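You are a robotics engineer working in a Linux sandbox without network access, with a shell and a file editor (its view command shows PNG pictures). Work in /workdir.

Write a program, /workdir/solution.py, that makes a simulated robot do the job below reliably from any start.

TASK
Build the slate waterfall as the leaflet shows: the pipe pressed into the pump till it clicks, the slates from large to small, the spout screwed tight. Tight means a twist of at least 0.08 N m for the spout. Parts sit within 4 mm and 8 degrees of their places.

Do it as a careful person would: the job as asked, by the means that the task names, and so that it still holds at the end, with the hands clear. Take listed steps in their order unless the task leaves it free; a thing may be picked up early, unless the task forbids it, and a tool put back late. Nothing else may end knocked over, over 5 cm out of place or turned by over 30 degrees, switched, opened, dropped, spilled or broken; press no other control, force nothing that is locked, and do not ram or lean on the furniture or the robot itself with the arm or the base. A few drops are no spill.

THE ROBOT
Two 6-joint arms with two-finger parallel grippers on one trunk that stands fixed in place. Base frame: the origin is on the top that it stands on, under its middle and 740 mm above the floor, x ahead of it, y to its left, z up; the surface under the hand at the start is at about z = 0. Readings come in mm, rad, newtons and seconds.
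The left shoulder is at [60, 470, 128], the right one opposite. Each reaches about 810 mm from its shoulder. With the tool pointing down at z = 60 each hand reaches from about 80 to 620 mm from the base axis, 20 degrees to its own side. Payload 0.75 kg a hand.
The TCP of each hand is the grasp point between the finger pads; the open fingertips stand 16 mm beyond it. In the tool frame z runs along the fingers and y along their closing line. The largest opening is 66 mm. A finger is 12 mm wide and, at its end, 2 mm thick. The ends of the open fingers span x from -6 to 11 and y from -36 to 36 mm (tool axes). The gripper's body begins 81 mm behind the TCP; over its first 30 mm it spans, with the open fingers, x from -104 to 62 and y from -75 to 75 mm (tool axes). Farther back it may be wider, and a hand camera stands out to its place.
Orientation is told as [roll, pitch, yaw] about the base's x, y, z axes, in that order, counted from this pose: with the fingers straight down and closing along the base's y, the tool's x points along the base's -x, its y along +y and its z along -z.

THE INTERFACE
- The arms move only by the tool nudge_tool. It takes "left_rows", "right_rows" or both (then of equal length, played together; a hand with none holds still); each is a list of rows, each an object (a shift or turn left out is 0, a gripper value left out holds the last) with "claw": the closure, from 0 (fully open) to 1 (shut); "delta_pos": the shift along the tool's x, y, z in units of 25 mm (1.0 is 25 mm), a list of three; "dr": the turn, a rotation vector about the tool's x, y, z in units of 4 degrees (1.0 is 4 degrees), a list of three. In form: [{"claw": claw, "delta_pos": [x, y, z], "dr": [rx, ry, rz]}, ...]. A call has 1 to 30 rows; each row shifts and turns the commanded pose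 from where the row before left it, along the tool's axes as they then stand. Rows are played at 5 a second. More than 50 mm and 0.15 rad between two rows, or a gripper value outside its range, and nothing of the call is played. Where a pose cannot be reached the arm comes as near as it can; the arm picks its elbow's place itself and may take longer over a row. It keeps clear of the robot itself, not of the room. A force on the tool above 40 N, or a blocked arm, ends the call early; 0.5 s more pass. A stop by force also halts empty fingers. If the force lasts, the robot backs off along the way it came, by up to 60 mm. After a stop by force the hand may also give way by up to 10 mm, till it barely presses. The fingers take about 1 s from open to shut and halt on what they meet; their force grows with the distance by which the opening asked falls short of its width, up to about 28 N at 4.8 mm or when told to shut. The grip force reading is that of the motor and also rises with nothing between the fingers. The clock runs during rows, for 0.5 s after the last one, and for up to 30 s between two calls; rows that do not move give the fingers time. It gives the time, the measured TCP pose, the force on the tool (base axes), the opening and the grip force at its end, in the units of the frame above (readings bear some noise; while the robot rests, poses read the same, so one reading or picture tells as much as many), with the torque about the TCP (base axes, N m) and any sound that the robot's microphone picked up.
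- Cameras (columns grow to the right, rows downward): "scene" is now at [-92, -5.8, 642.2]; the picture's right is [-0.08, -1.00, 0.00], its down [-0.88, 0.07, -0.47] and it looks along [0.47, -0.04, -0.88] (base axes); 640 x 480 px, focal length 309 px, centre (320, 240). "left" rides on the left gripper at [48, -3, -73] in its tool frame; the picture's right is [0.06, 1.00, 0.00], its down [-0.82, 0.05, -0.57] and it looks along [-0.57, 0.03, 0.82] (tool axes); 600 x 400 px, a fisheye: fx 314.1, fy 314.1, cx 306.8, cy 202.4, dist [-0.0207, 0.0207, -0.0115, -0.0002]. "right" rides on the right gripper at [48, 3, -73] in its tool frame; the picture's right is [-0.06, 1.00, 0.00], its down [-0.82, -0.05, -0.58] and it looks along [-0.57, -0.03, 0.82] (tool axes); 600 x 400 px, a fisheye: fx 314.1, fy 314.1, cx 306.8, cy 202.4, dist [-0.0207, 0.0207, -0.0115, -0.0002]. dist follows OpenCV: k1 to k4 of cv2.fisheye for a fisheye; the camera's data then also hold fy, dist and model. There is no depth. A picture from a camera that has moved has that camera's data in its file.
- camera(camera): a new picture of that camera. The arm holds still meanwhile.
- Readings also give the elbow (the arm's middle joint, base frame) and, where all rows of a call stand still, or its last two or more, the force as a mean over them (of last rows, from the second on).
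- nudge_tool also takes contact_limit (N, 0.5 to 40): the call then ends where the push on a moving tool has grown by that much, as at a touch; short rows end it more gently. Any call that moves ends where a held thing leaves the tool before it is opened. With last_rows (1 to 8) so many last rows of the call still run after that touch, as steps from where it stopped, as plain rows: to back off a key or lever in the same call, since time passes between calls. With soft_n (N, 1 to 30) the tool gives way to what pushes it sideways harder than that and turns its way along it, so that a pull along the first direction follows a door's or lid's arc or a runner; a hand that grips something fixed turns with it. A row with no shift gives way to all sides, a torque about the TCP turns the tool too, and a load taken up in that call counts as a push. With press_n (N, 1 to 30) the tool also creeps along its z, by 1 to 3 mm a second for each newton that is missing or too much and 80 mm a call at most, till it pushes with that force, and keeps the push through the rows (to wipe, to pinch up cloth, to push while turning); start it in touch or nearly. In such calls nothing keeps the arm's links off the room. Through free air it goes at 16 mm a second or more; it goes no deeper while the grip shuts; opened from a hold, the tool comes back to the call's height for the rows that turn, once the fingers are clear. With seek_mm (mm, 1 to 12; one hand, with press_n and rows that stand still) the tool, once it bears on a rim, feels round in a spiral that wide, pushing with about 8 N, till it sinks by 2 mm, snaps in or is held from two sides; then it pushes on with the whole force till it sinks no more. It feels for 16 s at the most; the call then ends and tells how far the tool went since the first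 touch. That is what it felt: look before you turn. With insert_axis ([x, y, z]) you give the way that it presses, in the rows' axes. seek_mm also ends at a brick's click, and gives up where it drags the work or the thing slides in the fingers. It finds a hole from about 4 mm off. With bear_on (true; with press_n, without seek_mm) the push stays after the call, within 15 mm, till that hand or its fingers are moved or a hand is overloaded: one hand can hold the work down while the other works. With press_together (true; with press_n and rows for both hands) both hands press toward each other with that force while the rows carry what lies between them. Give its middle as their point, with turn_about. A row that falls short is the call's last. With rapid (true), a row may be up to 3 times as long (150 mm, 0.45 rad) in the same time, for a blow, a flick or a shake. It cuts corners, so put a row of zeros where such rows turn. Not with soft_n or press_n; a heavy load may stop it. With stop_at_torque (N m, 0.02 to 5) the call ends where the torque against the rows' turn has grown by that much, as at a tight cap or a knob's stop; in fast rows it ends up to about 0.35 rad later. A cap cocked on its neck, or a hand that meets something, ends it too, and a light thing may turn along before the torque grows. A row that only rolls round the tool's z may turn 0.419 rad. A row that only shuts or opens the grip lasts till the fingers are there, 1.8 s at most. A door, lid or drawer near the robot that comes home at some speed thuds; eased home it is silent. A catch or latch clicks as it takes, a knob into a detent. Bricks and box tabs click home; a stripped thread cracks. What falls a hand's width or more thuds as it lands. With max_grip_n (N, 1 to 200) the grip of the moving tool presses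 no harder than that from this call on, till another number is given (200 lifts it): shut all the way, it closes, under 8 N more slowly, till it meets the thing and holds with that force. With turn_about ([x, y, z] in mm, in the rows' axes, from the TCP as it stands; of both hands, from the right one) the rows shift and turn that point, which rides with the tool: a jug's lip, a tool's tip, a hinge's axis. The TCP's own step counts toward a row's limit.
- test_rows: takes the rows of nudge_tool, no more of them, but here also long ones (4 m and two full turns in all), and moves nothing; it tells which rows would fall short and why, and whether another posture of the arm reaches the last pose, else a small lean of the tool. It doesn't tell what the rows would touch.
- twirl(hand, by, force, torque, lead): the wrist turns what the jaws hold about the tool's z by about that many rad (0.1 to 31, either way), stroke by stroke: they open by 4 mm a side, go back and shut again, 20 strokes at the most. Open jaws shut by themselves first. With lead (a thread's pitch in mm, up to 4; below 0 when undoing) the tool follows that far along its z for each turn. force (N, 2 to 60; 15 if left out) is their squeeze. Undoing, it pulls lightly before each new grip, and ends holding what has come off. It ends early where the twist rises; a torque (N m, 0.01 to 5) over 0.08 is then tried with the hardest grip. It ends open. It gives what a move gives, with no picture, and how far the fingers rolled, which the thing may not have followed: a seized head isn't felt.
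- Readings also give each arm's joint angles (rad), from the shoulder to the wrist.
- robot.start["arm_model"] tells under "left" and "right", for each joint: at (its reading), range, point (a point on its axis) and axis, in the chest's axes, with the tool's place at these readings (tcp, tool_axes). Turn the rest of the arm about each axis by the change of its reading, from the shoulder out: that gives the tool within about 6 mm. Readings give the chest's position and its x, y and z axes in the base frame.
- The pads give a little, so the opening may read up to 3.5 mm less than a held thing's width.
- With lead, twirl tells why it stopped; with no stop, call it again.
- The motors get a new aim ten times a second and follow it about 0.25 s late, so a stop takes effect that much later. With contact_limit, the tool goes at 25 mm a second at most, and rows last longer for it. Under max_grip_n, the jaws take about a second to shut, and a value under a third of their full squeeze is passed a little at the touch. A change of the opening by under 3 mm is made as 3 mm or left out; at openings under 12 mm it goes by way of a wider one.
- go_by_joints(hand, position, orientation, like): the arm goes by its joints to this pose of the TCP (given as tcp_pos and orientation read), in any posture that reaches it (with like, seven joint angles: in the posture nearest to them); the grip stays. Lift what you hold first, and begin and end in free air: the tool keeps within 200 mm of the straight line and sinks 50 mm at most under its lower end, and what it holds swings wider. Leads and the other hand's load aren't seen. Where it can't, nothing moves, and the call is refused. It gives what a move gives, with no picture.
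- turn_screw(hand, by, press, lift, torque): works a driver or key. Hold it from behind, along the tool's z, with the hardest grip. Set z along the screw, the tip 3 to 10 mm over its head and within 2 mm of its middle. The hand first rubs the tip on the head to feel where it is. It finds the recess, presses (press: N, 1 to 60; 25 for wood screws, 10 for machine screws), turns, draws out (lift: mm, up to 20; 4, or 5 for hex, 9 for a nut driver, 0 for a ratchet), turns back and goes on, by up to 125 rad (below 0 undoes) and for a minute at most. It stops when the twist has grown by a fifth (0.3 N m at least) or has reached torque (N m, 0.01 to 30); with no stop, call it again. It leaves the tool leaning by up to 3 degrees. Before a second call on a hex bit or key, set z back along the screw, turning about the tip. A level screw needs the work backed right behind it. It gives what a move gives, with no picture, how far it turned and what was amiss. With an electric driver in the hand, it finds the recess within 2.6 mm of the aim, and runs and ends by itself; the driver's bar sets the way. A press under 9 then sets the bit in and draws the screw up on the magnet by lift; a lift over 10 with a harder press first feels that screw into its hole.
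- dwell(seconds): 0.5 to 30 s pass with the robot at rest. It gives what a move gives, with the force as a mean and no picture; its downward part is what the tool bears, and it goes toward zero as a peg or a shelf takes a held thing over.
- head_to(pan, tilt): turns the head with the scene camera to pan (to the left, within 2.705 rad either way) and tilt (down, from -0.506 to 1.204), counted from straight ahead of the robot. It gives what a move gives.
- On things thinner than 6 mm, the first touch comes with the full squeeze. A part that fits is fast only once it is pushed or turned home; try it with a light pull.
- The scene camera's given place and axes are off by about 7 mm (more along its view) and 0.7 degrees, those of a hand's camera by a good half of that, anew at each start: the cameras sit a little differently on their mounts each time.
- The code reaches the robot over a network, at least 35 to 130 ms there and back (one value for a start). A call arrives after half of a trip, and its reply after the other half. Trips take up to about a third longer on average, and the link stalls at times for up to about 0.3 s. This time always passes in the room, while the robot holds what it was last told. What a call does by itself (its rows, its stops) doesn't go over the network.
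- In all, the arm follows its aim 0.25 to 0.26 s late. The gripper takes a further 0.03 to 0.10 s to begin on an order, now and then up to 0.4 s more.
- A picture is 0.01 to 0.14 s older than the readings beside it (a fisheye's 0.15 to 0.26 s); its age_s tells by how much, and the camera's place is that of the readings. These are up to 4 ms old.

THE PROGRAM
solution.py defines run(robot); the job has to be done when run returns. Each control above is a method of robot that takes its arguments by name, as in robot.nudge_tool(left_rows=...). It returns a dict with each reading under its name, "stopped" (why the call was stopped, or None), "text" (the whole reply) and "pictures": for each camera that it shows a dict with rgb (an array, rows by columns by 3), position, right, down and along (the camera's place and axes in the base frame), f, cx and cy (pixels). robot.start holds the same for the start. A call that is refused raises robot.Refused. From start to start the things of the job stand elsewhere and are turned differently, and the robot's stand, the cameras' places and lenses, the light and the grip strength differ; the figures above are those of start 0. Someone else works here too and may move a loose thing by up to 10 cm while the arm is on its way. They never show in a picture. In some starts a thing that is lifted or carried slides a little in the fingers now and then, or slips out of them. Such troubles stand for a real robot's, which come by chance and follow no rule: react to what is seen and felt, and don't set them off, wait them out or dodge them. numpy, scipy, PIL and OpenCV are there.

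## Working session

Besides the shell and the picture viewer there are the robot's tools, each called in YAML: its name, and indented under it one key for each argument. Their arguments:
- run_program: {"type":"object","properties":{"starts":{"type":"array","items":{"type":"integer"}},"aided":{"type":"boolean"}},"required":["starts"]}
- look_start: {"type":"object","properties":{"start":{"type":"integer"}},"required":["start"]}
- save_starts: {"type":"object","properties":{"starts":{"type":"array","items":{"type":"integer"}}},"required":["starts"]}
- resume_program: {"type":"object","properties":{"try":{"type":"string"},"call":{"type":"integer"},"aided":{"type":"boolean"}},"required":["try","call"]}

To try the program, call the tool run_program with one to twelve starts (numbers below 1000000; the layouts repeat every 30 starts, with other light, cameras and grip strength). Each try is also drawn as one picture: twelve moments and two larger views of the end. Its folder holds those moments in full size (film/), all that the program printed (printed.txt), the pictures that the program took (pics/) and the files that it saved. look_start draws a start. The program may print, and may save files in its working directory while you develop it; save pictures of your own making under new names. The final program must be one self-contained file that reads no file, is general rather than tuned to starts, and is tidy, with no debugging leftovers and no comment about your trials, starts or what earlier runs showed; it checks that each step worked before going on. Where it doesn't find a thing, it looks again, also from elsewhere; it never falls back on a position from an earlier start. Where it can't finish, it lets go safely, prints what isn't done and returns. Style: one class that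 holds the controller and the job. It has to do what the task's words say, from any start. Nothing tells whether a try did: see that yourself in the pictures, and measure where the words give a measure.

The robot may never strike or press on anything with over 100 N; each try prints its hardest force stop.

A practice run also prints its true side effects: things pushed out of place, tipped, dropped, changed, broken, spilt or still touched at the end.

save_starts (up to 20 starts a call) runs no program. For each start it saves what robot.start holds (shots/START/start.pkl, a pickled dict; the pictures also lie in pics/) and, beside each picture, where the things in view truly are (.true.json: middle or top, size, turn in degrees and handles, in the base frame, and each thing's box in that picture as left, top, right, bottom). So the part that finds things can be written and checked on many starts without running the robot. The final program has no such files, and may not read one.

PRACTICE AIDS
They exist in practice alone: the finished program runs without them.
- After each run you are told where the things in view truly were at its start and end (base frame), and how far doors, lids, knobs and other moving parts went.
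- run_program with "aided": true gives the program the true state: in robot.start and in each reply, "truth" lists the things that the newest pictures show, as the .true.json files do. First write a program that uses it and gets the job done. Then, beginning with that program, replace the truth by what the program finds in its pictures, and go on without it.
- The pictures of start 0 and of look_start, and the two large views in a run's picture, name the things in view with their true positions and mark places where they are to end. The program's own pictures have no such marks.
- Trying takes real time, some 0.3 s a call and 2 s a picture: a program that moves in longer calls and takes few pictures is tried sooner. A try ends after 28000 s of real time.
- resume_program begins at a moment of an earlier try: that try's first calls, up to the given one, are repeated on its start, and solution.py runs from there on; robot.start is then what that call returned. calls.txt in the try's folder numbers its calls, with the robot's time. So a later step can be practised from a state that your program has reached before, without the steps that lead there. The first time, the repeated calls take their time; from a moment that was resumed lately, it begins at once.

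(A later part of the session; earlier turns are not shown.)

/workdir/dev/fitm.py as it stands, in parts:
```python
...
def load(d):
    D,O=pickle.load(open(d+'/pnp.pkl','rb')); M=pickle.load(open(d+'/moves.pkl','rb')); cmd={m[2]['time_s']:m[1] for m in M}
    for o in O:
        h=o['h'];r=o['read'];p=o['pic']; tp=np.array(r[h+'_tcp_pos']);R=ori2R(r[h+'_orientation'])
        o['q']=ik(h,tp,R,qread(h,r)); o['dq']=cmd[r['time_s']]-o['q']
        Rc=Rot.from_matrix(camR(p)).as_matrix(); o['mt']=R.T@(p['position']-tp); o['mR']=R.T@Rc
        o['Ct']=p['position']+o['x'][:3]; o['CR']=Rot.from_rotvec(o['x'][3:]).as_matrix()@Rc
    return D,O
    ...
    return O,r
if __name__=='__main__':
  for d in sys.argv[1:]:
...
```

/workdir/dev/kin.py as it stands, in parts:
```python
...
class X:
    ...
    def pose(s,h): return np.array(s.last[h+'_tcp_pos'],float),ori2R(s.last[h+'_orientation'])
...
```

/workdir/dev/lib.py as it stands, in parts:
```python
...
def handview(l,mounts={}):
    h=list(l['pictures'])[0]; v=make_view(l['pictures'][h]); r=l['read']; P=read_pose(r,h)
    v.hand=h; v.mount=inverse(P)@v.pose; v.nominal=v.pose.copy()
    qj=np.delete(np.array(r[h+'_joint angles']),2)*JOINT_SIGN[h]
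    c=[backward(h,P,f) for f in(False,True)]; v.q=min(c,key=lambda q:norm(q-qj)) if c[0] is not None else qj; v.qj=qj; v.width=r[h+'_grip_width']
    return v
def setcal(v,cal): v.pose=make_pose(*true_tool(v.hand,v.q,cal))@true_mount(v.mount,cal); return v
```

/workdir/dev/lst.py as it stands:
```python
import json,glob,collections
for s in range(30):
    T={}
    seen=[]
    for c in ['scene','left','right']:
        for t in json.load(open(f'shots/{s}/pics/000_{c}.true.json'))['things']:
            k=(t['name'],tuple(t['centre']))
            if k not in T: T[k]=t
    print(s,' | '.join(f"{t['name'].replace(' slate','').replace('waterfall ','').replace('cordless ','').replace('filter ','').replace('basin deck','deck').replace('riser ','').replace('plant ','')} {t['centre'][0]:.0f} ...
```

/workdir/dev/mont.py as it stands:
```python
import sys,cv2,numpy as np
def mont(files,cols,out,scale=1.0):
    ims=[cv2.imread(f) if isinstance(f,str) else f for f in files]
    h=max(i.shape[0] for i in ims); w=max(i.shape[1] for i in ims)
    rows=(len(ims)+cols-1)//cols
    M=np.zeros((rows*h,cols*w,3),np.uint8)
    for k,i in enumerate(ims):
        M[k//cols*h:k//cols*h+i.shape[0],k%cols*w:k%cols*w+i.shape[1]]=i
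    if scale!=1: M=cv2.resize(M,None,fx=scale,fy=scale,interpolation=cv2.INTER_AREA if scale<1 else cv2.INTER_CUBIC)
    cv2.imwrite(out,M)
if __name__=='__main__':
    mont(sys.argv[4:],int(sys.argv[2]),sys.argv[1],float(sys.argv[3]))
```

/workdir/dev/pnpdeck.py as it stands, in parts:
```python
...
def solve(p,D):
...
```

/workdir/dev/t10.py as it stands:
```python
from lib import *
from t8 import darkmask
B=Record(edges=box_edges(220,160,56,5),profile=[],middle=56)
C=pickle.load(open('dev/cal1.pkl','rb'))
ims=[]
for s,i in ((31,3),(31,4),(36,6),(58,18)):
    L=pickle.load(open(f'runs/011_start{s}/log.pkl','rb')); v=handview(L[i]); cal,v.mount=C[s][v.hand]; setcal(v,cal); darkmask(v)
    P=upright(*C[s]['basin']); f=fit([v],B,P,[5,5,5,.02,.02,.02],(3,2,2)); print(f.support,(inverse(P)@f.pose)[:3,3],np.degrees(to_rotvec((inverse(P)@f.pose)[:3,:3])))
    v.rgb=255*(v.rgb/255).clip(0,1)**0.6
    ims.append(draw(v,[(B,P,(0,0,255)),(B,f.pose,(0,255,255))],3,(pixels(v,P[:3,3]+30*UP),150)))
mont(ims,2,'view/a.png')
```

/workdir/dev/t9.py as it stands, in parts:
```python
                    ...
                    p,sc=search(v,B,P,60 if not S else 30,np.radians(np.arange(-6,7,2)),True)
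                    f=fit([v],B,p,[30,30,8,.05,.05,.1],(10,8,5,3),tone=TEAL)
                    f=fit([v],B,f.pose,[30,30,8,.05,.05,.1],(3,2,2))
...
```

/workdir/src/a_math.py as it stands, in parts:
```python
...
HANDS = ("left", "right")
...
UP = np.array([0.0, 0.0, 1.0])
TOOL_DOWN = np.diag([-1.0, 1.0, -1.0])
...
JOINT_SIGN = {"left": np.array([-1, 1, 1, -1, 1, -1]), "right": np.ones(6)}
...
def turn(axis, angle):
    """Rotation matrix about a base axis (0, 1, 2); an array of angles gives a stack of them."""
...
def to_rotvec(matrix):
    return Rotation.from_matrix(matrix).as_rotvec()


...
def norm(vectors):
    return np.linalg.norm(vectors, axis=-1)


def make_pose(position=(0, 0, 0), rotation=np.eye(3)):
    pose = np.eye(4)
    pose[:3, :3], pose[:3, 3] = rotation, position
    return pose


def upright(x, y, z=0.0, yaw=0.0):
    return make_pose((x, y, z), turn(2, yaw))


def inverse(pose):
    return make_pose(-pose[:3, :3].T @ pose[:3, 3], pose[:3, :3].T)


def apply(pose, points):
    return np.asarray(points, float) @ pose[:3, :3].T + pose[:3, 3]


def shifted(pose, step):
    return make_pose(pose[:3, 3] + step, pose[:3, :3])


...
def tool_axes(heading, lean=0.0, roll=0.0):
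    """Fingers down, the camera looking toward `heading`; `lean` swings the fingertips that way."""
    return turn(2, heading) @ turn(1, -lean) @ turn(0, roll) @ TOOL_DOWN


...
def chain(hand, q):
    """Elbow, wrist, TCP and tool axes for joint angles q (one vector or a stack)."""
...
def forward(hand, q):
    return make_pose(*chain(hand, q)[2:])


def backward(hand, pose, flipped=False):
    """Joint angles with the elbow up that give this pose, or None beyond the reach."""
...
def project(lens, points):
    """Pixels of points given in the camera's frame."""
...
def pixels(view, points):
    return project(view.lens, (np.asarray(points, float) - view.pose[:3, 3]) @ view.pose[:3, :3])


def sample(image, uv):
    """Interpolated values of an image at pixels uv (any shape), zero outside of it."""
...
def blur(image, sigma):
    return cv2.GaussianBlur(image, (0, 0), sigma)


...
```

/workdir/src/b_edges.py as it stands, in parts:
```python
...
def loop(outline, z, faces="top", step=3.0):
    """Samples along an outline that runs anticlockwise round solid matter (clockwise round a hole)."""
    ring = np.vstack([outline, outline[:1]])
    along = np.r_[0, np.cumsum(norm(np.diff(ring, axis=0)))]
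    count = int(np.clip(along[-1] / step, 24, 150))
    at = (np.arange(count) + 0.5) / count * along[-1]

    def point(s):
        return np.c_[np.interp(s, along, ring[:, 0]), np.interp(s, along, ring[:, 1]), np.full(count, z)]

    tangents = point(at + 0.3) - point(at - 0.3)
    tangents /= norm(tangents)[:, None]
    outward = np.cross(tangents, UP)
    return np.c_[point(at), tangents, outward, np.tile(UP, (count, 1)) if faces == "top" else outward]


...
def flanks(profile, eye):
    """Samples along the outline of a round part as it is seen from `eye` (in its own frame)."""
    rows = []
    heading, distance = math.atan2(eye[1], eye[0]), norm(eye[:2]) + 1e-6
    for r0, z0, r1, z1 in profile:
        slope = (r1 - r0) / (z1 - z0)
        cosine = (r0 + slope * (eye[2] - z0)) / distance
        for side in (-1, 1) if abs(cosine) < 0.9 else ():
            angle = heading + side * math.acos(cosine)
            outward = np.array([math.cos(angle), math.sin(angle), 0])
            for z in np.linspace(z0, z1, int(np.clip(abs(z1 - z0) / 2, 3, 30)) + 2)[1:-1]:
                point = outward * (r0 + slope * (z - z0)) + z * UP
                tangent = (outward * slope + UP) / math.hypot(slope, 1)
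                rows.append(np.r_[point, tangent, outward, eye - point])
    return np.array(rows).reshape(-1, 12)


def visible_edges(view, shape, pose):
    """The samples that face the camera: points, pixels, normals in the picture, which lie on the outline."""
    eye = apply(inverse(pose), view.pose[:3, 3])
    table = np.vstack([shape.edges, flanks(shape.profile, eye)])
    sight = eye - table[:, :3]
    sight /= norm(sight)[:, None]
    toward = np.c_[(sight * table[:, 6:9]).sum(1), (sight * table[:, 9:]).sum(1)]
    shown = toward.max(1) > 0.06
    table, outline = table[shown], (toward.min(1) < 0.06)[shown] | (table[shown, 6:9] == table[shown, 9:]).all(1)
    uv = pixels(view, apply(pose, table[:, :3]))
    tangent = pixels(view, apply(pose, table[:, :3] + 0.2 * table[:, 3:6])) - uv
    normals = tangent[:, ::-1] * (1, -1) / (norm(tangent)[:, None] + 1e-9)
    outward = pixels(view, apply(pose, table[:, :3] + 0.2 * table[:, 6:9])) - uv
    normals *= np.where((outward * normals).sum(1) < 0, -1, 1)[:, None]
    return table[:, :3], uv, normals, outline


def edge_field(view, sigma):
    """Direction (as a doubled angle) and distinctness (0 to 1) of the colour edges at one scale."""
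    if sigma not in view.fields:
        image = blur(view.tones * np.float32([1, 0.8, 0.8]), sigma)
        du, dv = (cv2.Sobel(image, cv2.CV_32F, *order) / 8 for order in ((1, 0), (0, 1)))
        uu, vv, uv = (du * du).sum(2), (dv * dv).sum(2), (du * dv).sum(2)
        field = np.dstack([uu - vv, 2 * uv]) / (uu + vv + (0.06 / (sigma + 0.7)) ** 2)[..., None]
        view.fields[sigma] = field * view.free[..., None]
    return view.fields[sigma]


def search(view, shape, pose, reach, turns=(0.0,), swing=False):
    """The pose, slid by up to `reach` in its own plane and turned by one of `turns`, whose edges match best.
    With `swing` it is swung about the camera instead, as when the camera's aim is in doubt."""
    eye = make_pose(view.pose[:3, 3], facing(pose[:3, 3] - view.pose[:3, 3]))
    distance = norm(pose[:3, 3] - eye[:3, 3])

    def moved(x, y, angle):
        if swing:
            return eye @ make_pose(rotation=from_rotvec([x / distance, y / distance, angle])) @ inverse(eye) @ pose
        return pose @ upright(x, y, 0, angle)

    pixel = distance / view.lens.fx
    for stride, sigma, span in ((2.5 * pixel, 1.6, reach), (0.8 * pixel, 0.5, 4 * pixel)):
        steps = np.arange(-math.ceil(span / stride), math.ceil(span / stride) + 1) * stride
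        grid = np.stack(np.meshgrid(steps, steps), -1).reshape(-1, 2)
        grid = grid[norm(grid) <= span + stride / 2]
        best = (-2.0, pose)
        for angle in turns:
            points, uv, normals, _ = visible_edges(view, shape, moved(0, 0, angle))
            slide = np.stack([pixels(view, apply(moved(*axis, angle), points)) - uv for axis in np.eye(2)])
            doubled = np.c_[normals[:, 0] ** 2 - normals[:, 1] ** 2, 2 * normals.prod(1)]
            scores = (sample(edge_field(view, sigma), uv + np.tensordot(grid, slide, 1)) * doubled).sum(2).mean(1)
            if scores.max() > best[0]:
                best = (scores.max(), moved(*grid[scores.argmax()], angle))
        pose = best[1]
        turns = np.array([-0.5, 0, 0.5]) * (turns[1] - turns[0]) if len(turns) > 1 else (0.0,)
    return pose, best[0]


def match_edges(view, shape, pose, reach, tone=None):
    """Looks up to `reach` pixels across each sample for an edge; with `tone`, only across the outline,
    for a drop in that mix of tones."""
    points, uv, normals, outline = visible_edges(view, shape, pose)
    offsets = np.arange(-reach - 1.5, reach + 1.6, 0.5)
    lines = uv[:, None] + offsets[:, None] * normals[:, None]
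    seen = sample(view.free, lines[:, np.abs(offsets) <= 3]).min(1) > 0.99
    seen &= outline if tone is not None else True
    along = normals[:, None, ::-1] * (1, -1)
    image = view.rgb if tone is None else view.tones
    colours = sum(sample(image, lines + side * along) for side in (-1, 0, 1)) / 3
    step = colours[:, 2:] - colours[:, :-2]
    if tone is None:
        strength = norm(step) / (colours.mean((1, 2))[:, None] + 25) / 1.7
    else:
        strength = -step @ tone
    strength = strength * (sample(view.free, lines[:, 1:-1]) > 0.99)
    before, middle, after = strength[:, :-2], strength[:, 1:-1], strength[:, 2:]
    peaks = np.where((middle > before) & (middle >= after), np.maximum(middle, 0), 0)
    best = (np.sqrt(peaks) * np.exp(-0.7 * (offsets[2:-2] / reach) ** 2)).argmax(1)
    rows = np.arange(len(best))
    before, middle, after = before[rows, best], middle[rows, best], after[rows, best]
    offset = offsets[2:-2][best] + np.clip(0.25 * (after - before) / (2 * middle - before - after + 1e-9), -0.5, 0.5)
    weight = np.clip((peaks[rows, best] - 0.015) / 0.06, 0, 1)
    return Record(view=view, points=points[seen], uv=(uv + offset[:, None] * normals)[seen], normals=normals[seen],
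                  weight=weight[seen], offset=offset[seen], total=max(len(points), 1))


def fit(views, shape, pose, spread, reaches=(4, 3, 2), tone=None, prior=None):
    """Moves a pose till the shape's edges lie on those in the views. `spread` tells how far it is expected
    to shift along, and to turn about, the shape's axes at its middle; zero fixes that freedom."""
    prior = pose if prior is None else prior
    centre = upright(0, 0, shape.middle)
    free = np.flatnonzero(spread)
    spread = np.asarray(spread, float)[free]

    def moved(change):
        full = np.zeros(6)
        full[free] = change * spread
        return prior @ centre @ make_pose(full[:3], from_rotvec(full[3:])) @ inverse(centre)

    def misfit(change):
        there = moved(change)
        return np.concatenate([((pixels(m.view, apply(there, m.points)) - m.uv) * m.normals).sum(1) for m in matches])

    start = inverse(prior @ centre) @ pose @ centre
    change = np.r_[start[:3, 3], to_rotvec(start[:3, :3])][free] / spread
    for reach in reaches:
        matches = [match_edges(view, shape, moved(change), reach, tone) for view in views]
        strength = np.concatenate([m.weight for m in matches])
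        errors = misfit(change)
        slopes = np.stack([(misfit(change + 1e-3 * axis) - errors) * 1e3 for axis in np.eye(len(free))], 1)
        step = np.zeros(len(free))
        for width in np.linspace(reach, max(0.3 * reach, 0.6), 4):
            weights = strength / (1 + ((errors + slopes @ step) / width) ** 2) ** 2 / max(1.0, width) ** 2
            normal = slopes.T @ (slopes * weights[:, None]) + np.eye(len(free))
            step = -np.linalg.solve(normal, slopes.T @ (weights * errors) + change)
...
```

View /workdir/view/a.png

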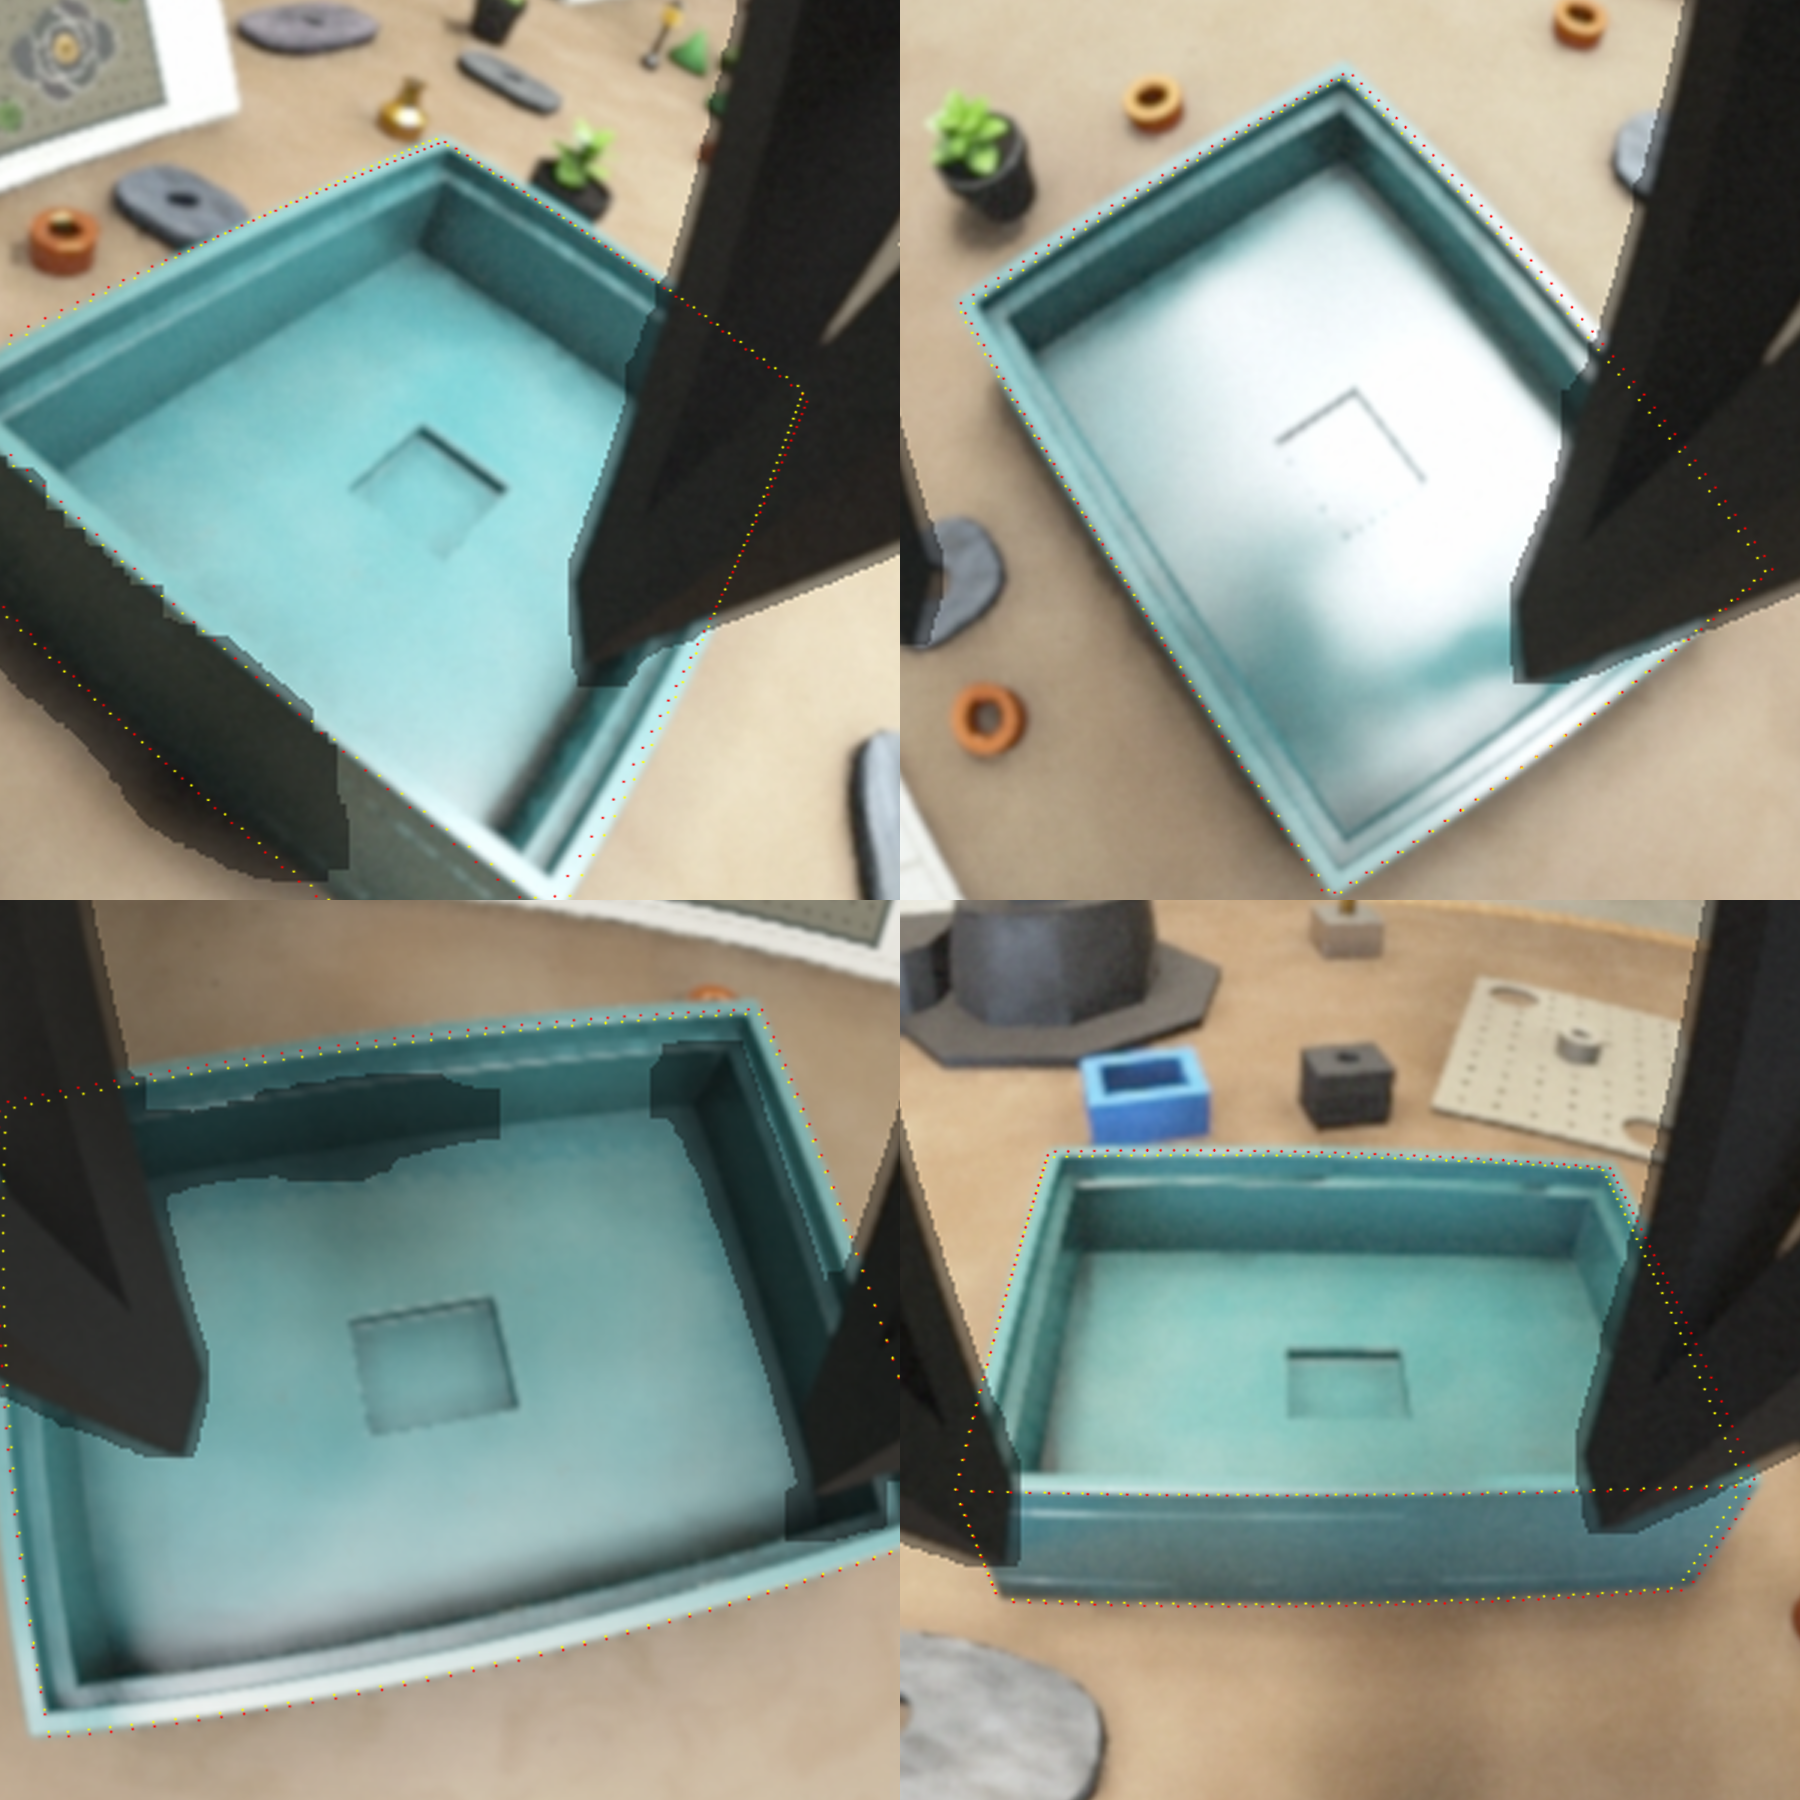

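```bash
cd /workdir; python3 - <<'E'
s=open('src/b_edges.py').read()
a=s.index('def visible_edges('); b=s.index('def edge_field(')
s=s[:a]+'''def visible_edges(view, shape, pose):
    """The samples that face the camera: points, pixels, outward normals in the picture, and which of them
    are creases between a top and a wall."""
    eye = apply(inverse(pose), view.pose[:3, 3])
    table = np.vstack([shape.edges, flanks(shape.profile, eye)])
    sight = eye - table[:, :3]
    sight /= norm(sight)[:, None]
    toward = np.c_[(sight * table[:, 6:9]).sum(1), (sight * table[:, 9:]).sum(1)]
    crease = (toward.min(1) > 0.05) & (table[:, 11] == 1)
    shown = crease | (toward.max(1) > 0.05) & (toward.min(1) < 0.0)
    table, crease = table[shown], crease[shown]
    uv = pixels(view, apply(pose, table[:, :3]))
    tangent = pixels(view, apply(pose, table[:, :3] + 0.2 * table[:, 3:6])) - uv
    normals = tangent[:, ::-1] * (1, -1) / (norm(tangent)[:, None] + 1e-9)
    outward = pixels(view, apply(pose, table[:, :3] + 0.2 * table[:, 6:9])) - uv
    normals *= np.where((outward * normals).sum(1) < 0, -1, 1)[:, None]
    return table[:, :3], uv, normals, crease, (table[:, :2] * table[:, 6:8]).sum(1) > 0


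'''+s[b:]
s=s.replace("points, uv, normals, _ = visible_edges(view, shape, moved(0, 0, angle))","points, uv, normals = visible_edges(view, shape, moved(0, 0, angle))[:3]")
a=s.index('def match_edges('); b=s.index('    strength = strength * (sample')
s=s[:a]+'''def match_edges(view, shape, pose, reach):
    """Looks up to `reach` pixels across each sample for an edge. Brightness has to drop across a crease,
    and the shape's tint, if it has one, across its outline."""
    points, uv, normals, crease, outer = visible_edges(view, shape, pose)
    offsets = np.arange(-reach - 1.5, reach + 1.6, 0.5)
    lines = uv[:, None] + offsets[:, None] * normals[:, None]
    seen = sample(view.free, lines[:, np.abs(offsets) <= 3]).min(1) > 0.99
    along = normals[:, None, ::-1] * (1, -1)
    colours = sum(sample(view.rgb, lines + side * along) for side in (-1, 0, 1)) / 3
    drop = (colours[:, :-2] - colours[:, 2:]) / (colours.mean((1, 2))[:, None, None] + 25)
    strength = np.where(crease[:, None], drop.mean(2), norm(drop) / 1.7)
    if shape.tint is not None:
        strength = np.where((outer & ~crease)[:, None], drop @ shape.tint, strength)
'''+s[b:]
s=s.replace("reaches=(4, 3, 2), tone=None, prior=None","reaches=(4, 3, 2), prior=None").replace("moved(change), reach, tone)","moved(change), reach)")
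s=s.replace("np.tile(UP, (count, 1)) if faces == \"top\" else outward]","np.tile(UP if faces == \"top\" else -UP, (count, 1))]")
s=s.replace("rows.append(np.r_[point, tangent, outward, eye - point])","rows.append(np.r_[point, tangent, outward, np.zeros(3)])")
s=s.replace("    toward = np.c_[","    flank = ~table[:, 9:].any(1)\n    toward = np.c_[").replace("shown = crease | (toward.max","shown = flank | crease | (toward.max")
open('src/b_edges.py','w').write(s)
E
sed -i 's/^B=Record.*/B=Record(edges=np.vstack([box_edges(220,160,56,6),loop(rectangle(210,150)[::-1],56,"top",6)]),profile=[],middle=56,tint=np.array([-1,.6,.4]))/; s/,tone=TEAL//' dev/t9.py dev/t10.py
cat > dev/t8.py <<'E'
from lib import *
def darkmask(v):
    m=(v.rgb.max(2)<45).astype(np.uint8); m=cv2.morphologyEx(m,cv2.MORPH_OPEN,np.ones((9,9)))
    reg=np.zeros_like(m)
    for sg in(1,-1):
        P=np.array([(x,sg*(v.width/2+y),z) for x,y,z in [(-10,-5,20),(12,-5,20),(-10,8,20),(12,8,20),(26,-5,-55),(-26,-5,-55),(26,30,-55),(-26,30,-55),(-20,30,-20),(20,30,-20)]])
        for i in range(len(P)): P=np.vstack([P,(P[i]+P[:10])/2])
        cv2.fillConvexPoly(reg,cv2.convexHull(np.int32(project(v.lens,apply(inverse(v.mount),P)))),1)
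    v.free*=1-cv2.dilate(m&reg,np.ones((9,9)))
E
python3 dev/t9.py | grep -v '^  ' | awk 'NR%2==0'; python3 dev/t10.py
```

```text
31 left 0.87 0.98 0.79 0.96 0.97 rms [0.45 0.31 0.4  0.31 0.25]
31 right 0.96 0.95 0.87 0.98 0.95 rms [0.35 0.44 0.41 0.26 0.33]
33 left 0.98 0.92 0.89 0.82 0.82 rms [0.28 0.22 0.33 0.33 0.38]
33 right 0.98 0.97 0.98 0.78 0.88 rms [0.2  0.23 0.41 0.28 0.33]
36 left 0.97 0.99 0.82 0.98 0.98 rms [0.23 0.19 0.38 0.23 0.36]
36 right 0.81 0.95 0.97 0.98 0.96 rms [0.36 0.41 0.37 0.35 0.33]
37 left 0.97 0.88 0.77 0.94 0.87 rms [0.25 0.45 0.37 0.34 0.41]
37 right 0.98 0.83 0.86 0.96 0.91 rms [0.21 0.33 0.29 0.28 0.27]
38 left 0.97 0.93 0.93 0.94 0.97 rms [0.36 0.31 0.35 0.33 0.41]
38 right 0.91 0.96 0.98 0.91 0.74 rms [0.42 0.39 0.36 0.4  0.36]
41 left 0.94 0.78 0.94 0.97 0.97 rms [0.47 0.32 0.23 0.18 0.29]
41 right 0.98 0.97 0.97 0.95 0.94 rms [0.27 0.35 0.22 0.32 0.34]
45 left 0.82 0.99 0.92 0.91 0.95 rms [0.26 0.29 0.35 0.31 0.32]
45 right 0.92 0.91 0.93 0.95 0.93 rms [0.38 0.33 0.33 0.4  0.36]
49 left 0.91 0.90 0.91 0.85 0.92 rms [0.47 0.42 0.37 0.3  0.37]
49 right 0.77 0.97 0.89 0.89 0.98 rms [0.26 0.29 0.27 0.31 0.29]
53 left 0.86 0.94 0.98 0.91 0.92 rms [0.29 0.23 0.19 0.33 0.32]
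53 right 0.97 0.90 0.95 0.95 0.80 rms [0.37 0.43 0.34 0.37 0.35]
58 left 0.97 0.79 0.94 0.93 0.91 rms [0.31 0.29 0.24 0.18 0.28]
58 right 0.94 0.95 0.93 0.91 0.93 rms [0.39 0.36 0.37 0.39 0.38]
0.8745761782179275 [ 0.38  0.13 -0.34] [-0.1  -0.1  -0.07]
0.9826733266387276 [-0.11 -0.2  -0.02] [-0.14 -0.19 -0.21]
0.9801324503311258 [0.01 0.09 0.24] [-0.02  0.16  0.04]
0.9050352167482523 [ 0.09 -0.74 -0.62] [-0.12  0.2  -0.17]
```

```bash
cd /workdir; cat > dev/t11.py <<'E'
from lib import *
from t8 import darkmask
C=pickle.load(open('dev/cal1.pkl','rb'))
def emap(VP,mk,A,Z,occl=None):
    acc=np.zeros((len(Z),len(A))); cnt=np.zeros_like(acc)
    for v,P in VP:
        g=v.rgb.mean(2); gx=cv2.Sobel(g,cv2.CV_32F,1,0)/8; gy=cv2.Sobel(g,cv2.CV_32F,0,1)/8; G=np.dstack([gx,gy])/(blur(g,3)+25)[...,None]
        pts,out=mk(A)   # (A,n,2),(n,2)
        X=np.concatenate([np.broadcast_to(pts[None],(len(Z),)+pts.shape),np.broadcast_to(Z[:,None,None,None],(len(Z),)+pts.shape[:2]+(1,))],-1)
        uv=pixels(v,apply(P,X)); t=pixels(v,apply(P,X+0.2*np.c_[-out[:,1],out[:,0],0*out[:,0]]))-uv; n=t[...,::-1]*(1,-1); n/=norm(n)[...,None]
        w=sample(v.free,uv); eye=apply(inverse(P),v.pose[:3,3])
        if occl: w=w*occl(X,eye)
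        e=np.abs((sample(G,uv)*n).sum(-1)); acc+=(np.minimum(e,.12)*w).sum(2); cnt+=w.sum(2)
    return acc/(cnt+1e-6)
def show(M,A,Z,k=24):
    im=cv2.applyColorMap(np.uint8(255*M/M.max()),cv2.COLORMAP_JET); sc=k*(A[1]-A[0]); im=cv2.resize(im[::-1],None,fx=sc,fy=sc,interpolation=cv2.INTER_CUBIC)
    from scipy.ndimage import maximum_filter
    pk=np.argwhere((M==maximum_filter(M,5))&(M>0.3*M.max())); print([(round(float(A[j]),2),round(float(Z[i]),2),round(float(M[i,j]/M.max()),2)) for i,j in pk])
    return im
if __name__=='__main__':
  VP=[]
  for s in C:
    L=pickle.load(open(f'runs/011_start{s}/log.pkl','rb'))
    for i in (3,4,5,6,7,15,16,17,18,19):
        v=handview(L[i]); cal,v.mount=C[s][v.hand]; setcal(v,cal); darkmask(v); VP.append((v,upright(*C[s]['basin'])))
  def rect(a,b):
    def mk(A):
        t=np.linspace(-.7,.7,5); o=np.repeat([(1,0),(-1,0),(0,1),(0,-1)],5,0).astype(float); base=o*(a,b)+np.abs(o[:,::-1])*np.tile(t,4)[:,None]*(a,b)
        return base[None]+A[:,None,None]*o[None],o
    return mk
  def occl(X,eye):
    k=(56-X[...,2])/(eye[2]-X[...,2]); h=X+(eye-X)*k[...,None]
    return (X[...,2]>54)|((abs(h[...,0])<104.5)&(abs(h[...,1])<74.5))|(abs(X[...,0])>108)&(X[...,0]*np.sign(eye[0])>0)&(abs(eye[0])>112)|(abs(X[...,1])>78)&(X[...,1]*np.sign(eye[1])>0)&(abs(eye[1])>82)
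  A=np.arange(-14,4,.25); Z=np.arange(38,60,.25); a=show(emap(VP,rect(110,80),A,Z,occl),A,Z)
  Z=np.arange(-4,18,.25); b=show(emap(VP,rect(110,80),A,Z,occl),A,Z)
  A=np.arange(-9,9,.25); c=show(emap(VP,rect(20,16),A,Z,occl),A,Z)
  cv2.imwrite('view/a.png',np.hstack([a,b,c]))
E
python3 dev/t11.py
```

```text
[(-2.0, 39.0, 0.64), (-4.0, 39.75, 0.62), (-4.75, 40.0, 0.62), (-1.0, 43.0, 0.61), (-9.75, 44.5, 0.8), (-4.5, 45.75, 0.74), (-1.25, 52.0, 0.9), (-4.0, 54.0, 1.0), (-0.5, 54.0, 0.88), (0.0, 55.75, 0.63), (-4.75, 56.0, 0.86)]
[(0.25, 2.0, 0.69), (-13.5, 8.25, 0.47), (3.75, 9.5, 0.42), (1.0, 11.75, 0.39), (-9.75, 12.25, 1.0), (-2.5, 14.0, 0.39), (-0.25, 14.25, 0.36), (2.75, 14.5, 0.39), (3.75, 15.5, 0.39), (3.5, 16.5, 0.39), (-3.5, 16.75, 0.39), (-4.25, 17.25, 0.39), (3.75, 17.5, 0.39), (-2.0, 17.75, 0.39), (-1.25, 17.75, 0.37)]
[(-0.75, 8.5, 0.79), (1.25, 12.5, 1.0)]
```

View /workdir/view/a.png

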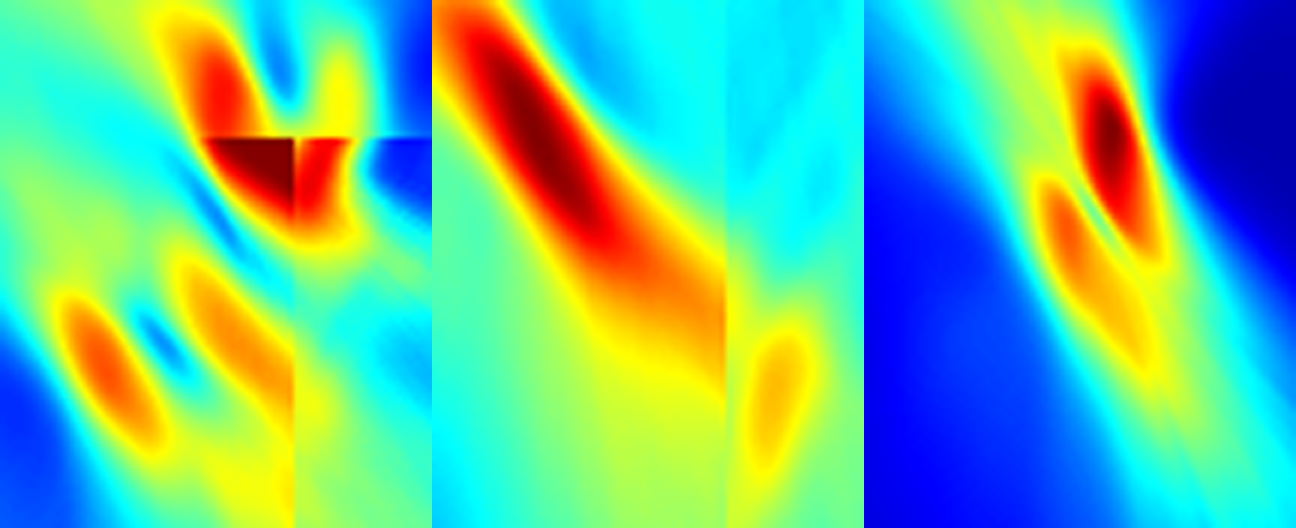

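```bash
cd /workdir; python3 dev/lst.py | cut -c1-260 | head -40; cat dev/mont.py
```

```text
0 basin 178,9,2 | pump 396,75,-100 | jacket 35,168,-119 | deck 334,295,-90 | largest 189,-203,-84 | spacer 347,-129,-92 | large 414,-182,-84 | spacer 355,-453,47 | middle 386,-47,47 | spacer 357,-303,-123 | small 31,-131,-117 | spacer 438,-363,-86 | smallest 2
1 basin 310,139,-90 | pump 447,311,174 | jacket 196,343,-169 | deck 438,532,5 | largest 104,143,-57 | spacer 327,-284,-16 | large 550,-127,-92 | spacer 280,-36,-157 | middle 33,-156,-132 | spacer 461,141,38 | small 450,-200,178 | spacer 103,35,-63 | smallest 4
2 basin 286,12,-85 | pump 442,16,48 | jacket 112,22,101 | deck 373,255,-94 | largest 240,-215,-90 | spacer 506,-321,-64 | large 459,-503,-24 | spacer 46,-291,81 | middle 45,-136,86 | spacer 171,-325,-16 | small 431,-348,8 | spacer 357,-202,-127 | smallest 437,
3 basin 328,-9,-89 | pump 119,15,-95 | jacket 169,91,152 | deck 446,365,157 | largest 237,-225,-70 | spacer 508,-404,-177 | large 398,-248,154 | spacer 375,-339,-177 | middle 617,-306,30 | spacer 407,-164,41 | small 275,-405,129 | spacer 430,-537,161 | smalles
4 basin 327,-47,-180 | pump 373,103,180 | jacket 44,266,-48 | deck 402,277,93 | largest 264,-266,-102 | spacer 452,-161,-16 | large 161,-125,98 | spacer 180,-322,118 | middle 23,-155,67 | spacer 245,-415,65 | small 588,-348,40 | spacer 445,-376,26 | smallest 4
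5 basin 316,134,-85 | pump 453,51,-42 | jacket 75,139,-122 | deck 428,460,-104 | largest 280,-186,-66 | spacer 621,-236,-149 | large 127,44,-172 | spacer 447,-91,29 | middle 400,-194,-124 | spacer 614,-349,-157 | small 68,-314,108 | spacer 541,-209,-17 | small
6 basin 335,201,-73 | pump 190,378,-64 | jacket 87,600,-141 | deck 417,512,85 | largest 105,161,-65 | spacer 344,-140,-102 | large 100,14,93 | spacer 472,114,3 | middle 429,-35,-144 | spacer 478,-145,-100 | small 551,-65,-38 | spacer 419,-204,-157 | smallest 3
7 basin 217,177,157 | pump 190,352,34 | jacket 115,629,165 | deck 385,487,-97 | largest 445,-78,65 | spacer 557,-51,-167 | large 415,220,120 | spacer 515,-206,134 | middle 163,-271,-135 | spacer 404,106,-127 | small 629,-117,20 | spacer 653,-40,140 | smallest 
8 basin 324,-34,-87 | pump 147,123,-41 | jacket 460,36,-72 | deck 345,265,-116 | largest 248,-247,-84 | spacer 490,-537,-50 | large 27,-227,13 | spacer 200,-90,16 | middle 377,-300,-103 | spacer 537,-278,86 | small 371,-468,-96 | spacer 336,-179,-95 | smallest
9 basin 299,54,-26 | pump 314,298,110 | jacket 190,352,-4 | deck 391,436,-170 | largest 301,-198,10 | spacer 229,-118,6 | large 422,-372,-1 | spacer 375,-124,-144 | middle 104,-268,-70 | spacer 219,-333,147 | small 608,-290,-106 | spacer 290,-296,84 | smallest
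10 basin 300,7,-95 | pump 463,42,-125 | jacket 189,269,-119 | deck 351,245,87 | largest 263,-223,-114 | spacer 467,-69,158 | large 436,-511,22 | spacer 458,-268,-43 | middle 382,-196,118 | spacer 471,-116,107 | small 260,-360,-28 | spacer 148,-236,46 | smalles
11 basin 310,112,-87 | pump 278,278,105 | jacket 151,51,-144 | deck 400,350,-90 | largest 291,-196,148 | spacer 494,-168,-71 | large 415,-75,-81 | spacer 222,-365,-172 | middle 268,-83,-172 | spacer 451,177,42 | small 395,-421,-65 | spacer 510,-318,-173 | smal
12 basin 305,-10,-90 | pump 480,368,65 | jacket 179,255,120 | deck 362,211,8 | largest 146,-216,171 | spacer 507,-375,74 | large 127,21,-163 | spacer 306,-525,-111 | middle 447,-75,-15 | spacer 361,-425,51 | small 447,-196,-11 | spacer 510,-268,59 | smallest 2
13 basin 206,77,19 | pump 265,468,177 | jacket 472,198,91 | deck 443,486,68 | largest 304,-213,14 | spacer 235,-329,-175 | large 449,-169,-120 | spacer 184,-406,24 | middle 431,-44,-76 | spacer 223,-132,177 | small 487,-417,88 | spacer 548,-221,0 | smallest 41
14 basin 320,2,-88 | pump 110,305,-79 | jacket 126,189,-139 | deck 418,365,29 | largest 127,-101,-67 | spacer 458,-87,44 | large 397,-237,-98 | spacer 327,-312,-91 | middle 318,-190,-95 | spacer 178,-225,-35 | small 526,-391,47 | spacer 445,-134,98 | smallest 
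15 basin 385,252,-89 | pump 267,507,106 | jacket 175,720,107 | deck 411,511,-96 | largest 225,219,-89 | spacer 259,31,41 | large 122,318,-123 | spacer 74,170,28 | middle 386,12,132 | spacer 567,-171,-160 | small 391,-146,-105 | spacer 93,31,-85 | smallest 559,
16 basin 323,87,-88 | pump 439,491,-65 | jacket 156,286,-29 | deck 412,333,-95 | largest 312,-99,-180 | spacer 328,-281,-41 | large 162,-27,-155 | spacer 279,-281,-23 | middle 413,-378,77 | spacer 478,115,-142 | small 147,-134,13 | spacer 330,-195,-41 | smalle
17 basin 320,157,-91 | pump 304,671,-124 | jacket 259,380,75 | deck 417,416,-90 | largest 183,101,94 | spacer 473,193,-118 | large 362,-16,-16 | spacer 134,5,26 | middle 148,-130,12 | spacer 430,-145,-49 | small 153,-308,-132 | spacer 288,-104,33 | smallest 23
18 basin 307,45,-87 | pump 431,138,-4 | jacket 122,119,19 | deck 338,349,87 | largest 106,-144,5 | spacer 315,-252,9 | large 432,-187,69 | spacer 510,-341,61 | middle 291,-172,-23 | spacer 344,-452,-15 | small 387,-340,60 | spacer 216,-309,9 | smallest 572,-32
19 basin 374,29,-180 | pump 438,-109,130 | jacket 146,256,100 | deck 395,289,-92 | largest 167,36,28 | spacer 435,-380,-167 | large 434,-213,149 | spacer 242,-381,150 | middle 138,-151,-47 | spacer 333,-379,176 | small 324,-312,169 | spacer 534,-273,-161 | sma
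20 basin 270,-2,-88 | pump 391,26,176 | jacket 138,207,40 | deck 357,244,-93 | largest 107,-10,73 | spacer 522,-357,-100 | large 376,-188,28 | spacer 192,-248,91 | middle 262,-191,-85 | spacer 385,-59,-85 | small 204,-319,152 | spacer 225,-432,162 | smallest 4
21 basin 272,67,-92 | pump 415,110,-34 | jacket 90,226,134 | deck 375,317,-89 | largest 248,-156,-69 | spacer 199,-253,-81 | large 377,-183,-36 | spacer 93,-139,22 | middle 106,59,-155 | spacer 380,-100,24 | small 559,-289,-16 | spacer 182,-342,-128 | smallest
22 basin 306,61,10 | pump 278,439,-151 | jacket 221,261,76 | deck 443,357,-74 | largest 37,-189,86 | spacer 447,-404,106 | large 408,-188,-115 | spacer 478,-303,-92 | middle 201,-169,-85 | spacer 583,-442,94 | small 212,-383,-118 | spacer 426,-450,-94 | smalle
23 basin 305,90,-90 | pump 313,-106,-133 | jacket 238,485,-127 | deck 387,340,-86 | largest 55,-215,-130 | spacer 324,-269,88 | large 552,-337,59 | spacer 333,-180,160 | middle 108,120,112 | spacer 422,-363,-160 | small 446,-45,-37 | spacer 449,61,-154 | small
24 basin 299,84,-76 | pump 282,303,-61 | jacket 84,97,-172 | deck 452,332,-3 | largest 172,-163,-165 | spacer 475,-68,44 | large 599,-305,53 | spacer 411,-476,-19 | middle 442,-151,58 | spacer 273,-236,168 | small 337,-147,8 | spacer 468,-385,89 | smallest 174
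25 basin 345,80,-96 | pump 67,181,25 | jacket 144,327,79 | deck 414,354,90 | largest 137,46,26 | spacer 396,-88,176 | large 313,-86,175 | spacer 408,-187,105 | middle 251,292,-18 | spacer 472,92,145 | small 139,-140,-27 | spacer 318,-176,128 | smallest 96,-249
26 basin 305,-10,-90 | pump 220,-163,-84 | jacket 157,-1,104 | deck 369,233,-179 | largest 72,-211,17 | spacer 382,-178,-75 | large 437,-71,-78 | spacer 285,-446,153 | middle 285,-224,-83 | spacer 536,-270,-136 | small 376,-280,-1 | spacer 411,-226,-105 | smal
27 basin 247,-31,-3 | pump 421,80,89 | jacket 219,371,-143 | deck 377,305,-88 | largest 120,-180,-10 | spacer 467,-400,117 | large 444,-108,-84 | spacer 233,-280,16 | middle 323,-201,172 | spacer 390,-290,171 | small 475,-485,-151 | spacer 336,-440,-174 | smal
28 basin 256,133,-174 | pump 249,334,-160 | jacket 149,318,-161 | deck 389,430,-102 | largest 135,-5,178 | spacer 564,-40,39 | large 157,-266,24 | spacer 253,-55,171 | middle 447,171,-90 | spacer 421,50,-88 | small 587,-181,118 | spacer 321,-282,-127 | smalles
29 basin 204,35,172 | pump 182,374,148 | jacket 260,488,-19 | deck 421,284,-90 | largest 35,-315,171 | spacer 153,-133,12 | large 490,-256,100 | spacer 168,-179,-131 | middle 385,-58,-85 | spacer 589,-350,-54 | small 358,-178,84 | spacer 339,-330,-26 | smalles
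import sys,cv2,numpy as np
def mont(files,cols,out,scale=1.0):
    ims=[cv2.imread(f) if isinstance(f,str) else f for f in files]
    h=max(i.shape[0] for i in ims); w=max(i.shape[1] for i in ims)
    rows=(len(ims)+cols-1)//cols
    M=np.zeros((rows*h,cols*w,3),np.uint8)
    for k,i in enumerate(ims):
        M[k//cols*h:k//cols*h+i.shape[0],k%cols*w:k%cols*w+i.shape[1]]=i
    if scale!=1: M=cv2.resize(M,None,fx=scale,fy=scale,interpolation=cv2.INTER_AREA if scale<1 else cv2.INTER_CUBIC)
    cv2.imwrite(out,M)
if __name__=='__main__':
    mont(sys.argv[4:],int(sys.argv[2]),sys.argv[1],float(sys.argv[3]))
```

```bash
cd /workdir; cat > dev/motion_test.py <<'E'
DEADBAND = np.array([7, 12, 12, 9, 9, 8]) * 1e-3
class Job:
    def __init__(s, robot):
        s.robot=robot; s.cal={h:np.zeros(19) for h in HANDS}; s.q={}; s.note(robot.start); s.aim={h:s.q[h].copy() for h in HANDS}
    def note(s,r):
        s.r=r
        for h in HANDS:
            P=make_pose(r[h+'_tcp_pos'],Rotation.from_euler('xyz',r[h+'_orientation']).as_matrix()@TOOL_DOWN)
            s.q[h]=backward(h,P)
    def play(s,h,Q,**kw):
        rows=[]; last=forward(h,s.aim[h])
        for q in Q:
            P=forward(h,q); d=inverse(last)@P; last=P
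            rows.append({'delta_pos':(d[:3,3]/25).tolist(),'dr':(to_rotvec(d[:3,:3])/math.radians(4)).tolist()})
        s.aim[h]=np.array(Q[-1])
        for i in range(0,len(rows),30): s.note(s.robot.nudge_tool(**{h+'_rows':rows[i:i+30]},**kw))
    def go(s,h,q):
        q0=s.aim[h]; n=2
        while True:
            u=np.linspace(0,1,n+1); Q=q0+(q-q0)*(u*u*(3-2*u))[:,None]; p,R=chain(h,Q)[2:]
            if norm(np.diff(p,axis=0)).max()<45 and norm(to_rotvec(R[1:]@R[:-1].transpose(0,2,1))).max()<0.14: break
            n+=1
        s.play(h,Q[1:])
    def sync(s,h):
        P=forward(h,s.aim[h]); t=s.r['time_s']; q0=s.q[h]
        s.note(s.robot.go_by_joints(hand=h,position=P[:3,3].tolist(),orientation=Rotation.from_matrix(P[:3,:3]@TOOL_DOWN).as_euler('xyz').tolist(),like=np.insert(s.aim[h]*JOINT_SIGN[h],2,0).tolist()))
        print('sync dt',round(s.r['time_s']-t,1),'moved',np.round(1000*(s.q[h]-q0),1),'lag',np.round(1000*(s.aim[h]-s.q[h]),1),s.r['stopped'])
    def step(s,h,P):
        q=s.q[h]; goal=backward(h,P)
        goal[3:]=np.where(abs(goal-q)[3:]<0.004,q[3:],goal[3:])
        J=np.stack([(chain(h,goal+1e-4*a)[2]-chain(h,goal)[2])*1e4 for a in np.eye(6)[:3]],1)
        goal[:3]+=np.linalg.solve(J,P[:3,3]-chain(h,goal)[2])
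        way=goal-q; up=way>5e-4; dn=way<-5e-4
        s.play(h,[goal+np.where(up,s.up,np.where(dn,s.dn,(s.up+s.dn)/2))])
        lag=s.aim[h]-s.q[h]; s.up=np.where(up,lag,s.up); s.dn=np.where(dn,lag,s.dn)
        e=forward(h,s.q[h])[:3,3]-P[:3,3]; a=turn(2,-q[0])@e
        print('  err r,t,z',np.round(a,1),'way',np.round(1000*way,1),'lag',np.round(1000*lag,1),'F',s.r[h+'_contact_force'])
def run(robot):
    s=Job(robot); rng=np.random.default_rng(1)
    s.go('right',backward('right',make_pose((250,-490,300),tool_axes(0))))
    h='left'
    for k,(p,hd,lean) in enumerate([((300,60,200),-1.0,0),((300,60,200),-1.0,.45),((330,0,200),-0.5,.4),((250,200,120),0,.3),((300,60,200),-2,0.2),((380,330,120),1,0)]):
        P=make_pose(p,tool_axes(hd,lean)); s.go(h,backward(h,shifted(P,100*UP))); s.go(h,backward(h,shifted(P,36*UP)))
        print('target',k,'lag',np.round(1000*(s.aim[h]-s.q[h]),1))
        if k%2: s.sync(h)
        s.up=DEADBAND.copy(); s.dn=-DEADBAND.copy()
        for z in (30,24,18,13,9,6,3,0,-10,-20): s.step(h,shifted(P,z*UP))
E
cat src/a_math.py dev/motion_test.py > solution.py
```

```text
(no output)
```

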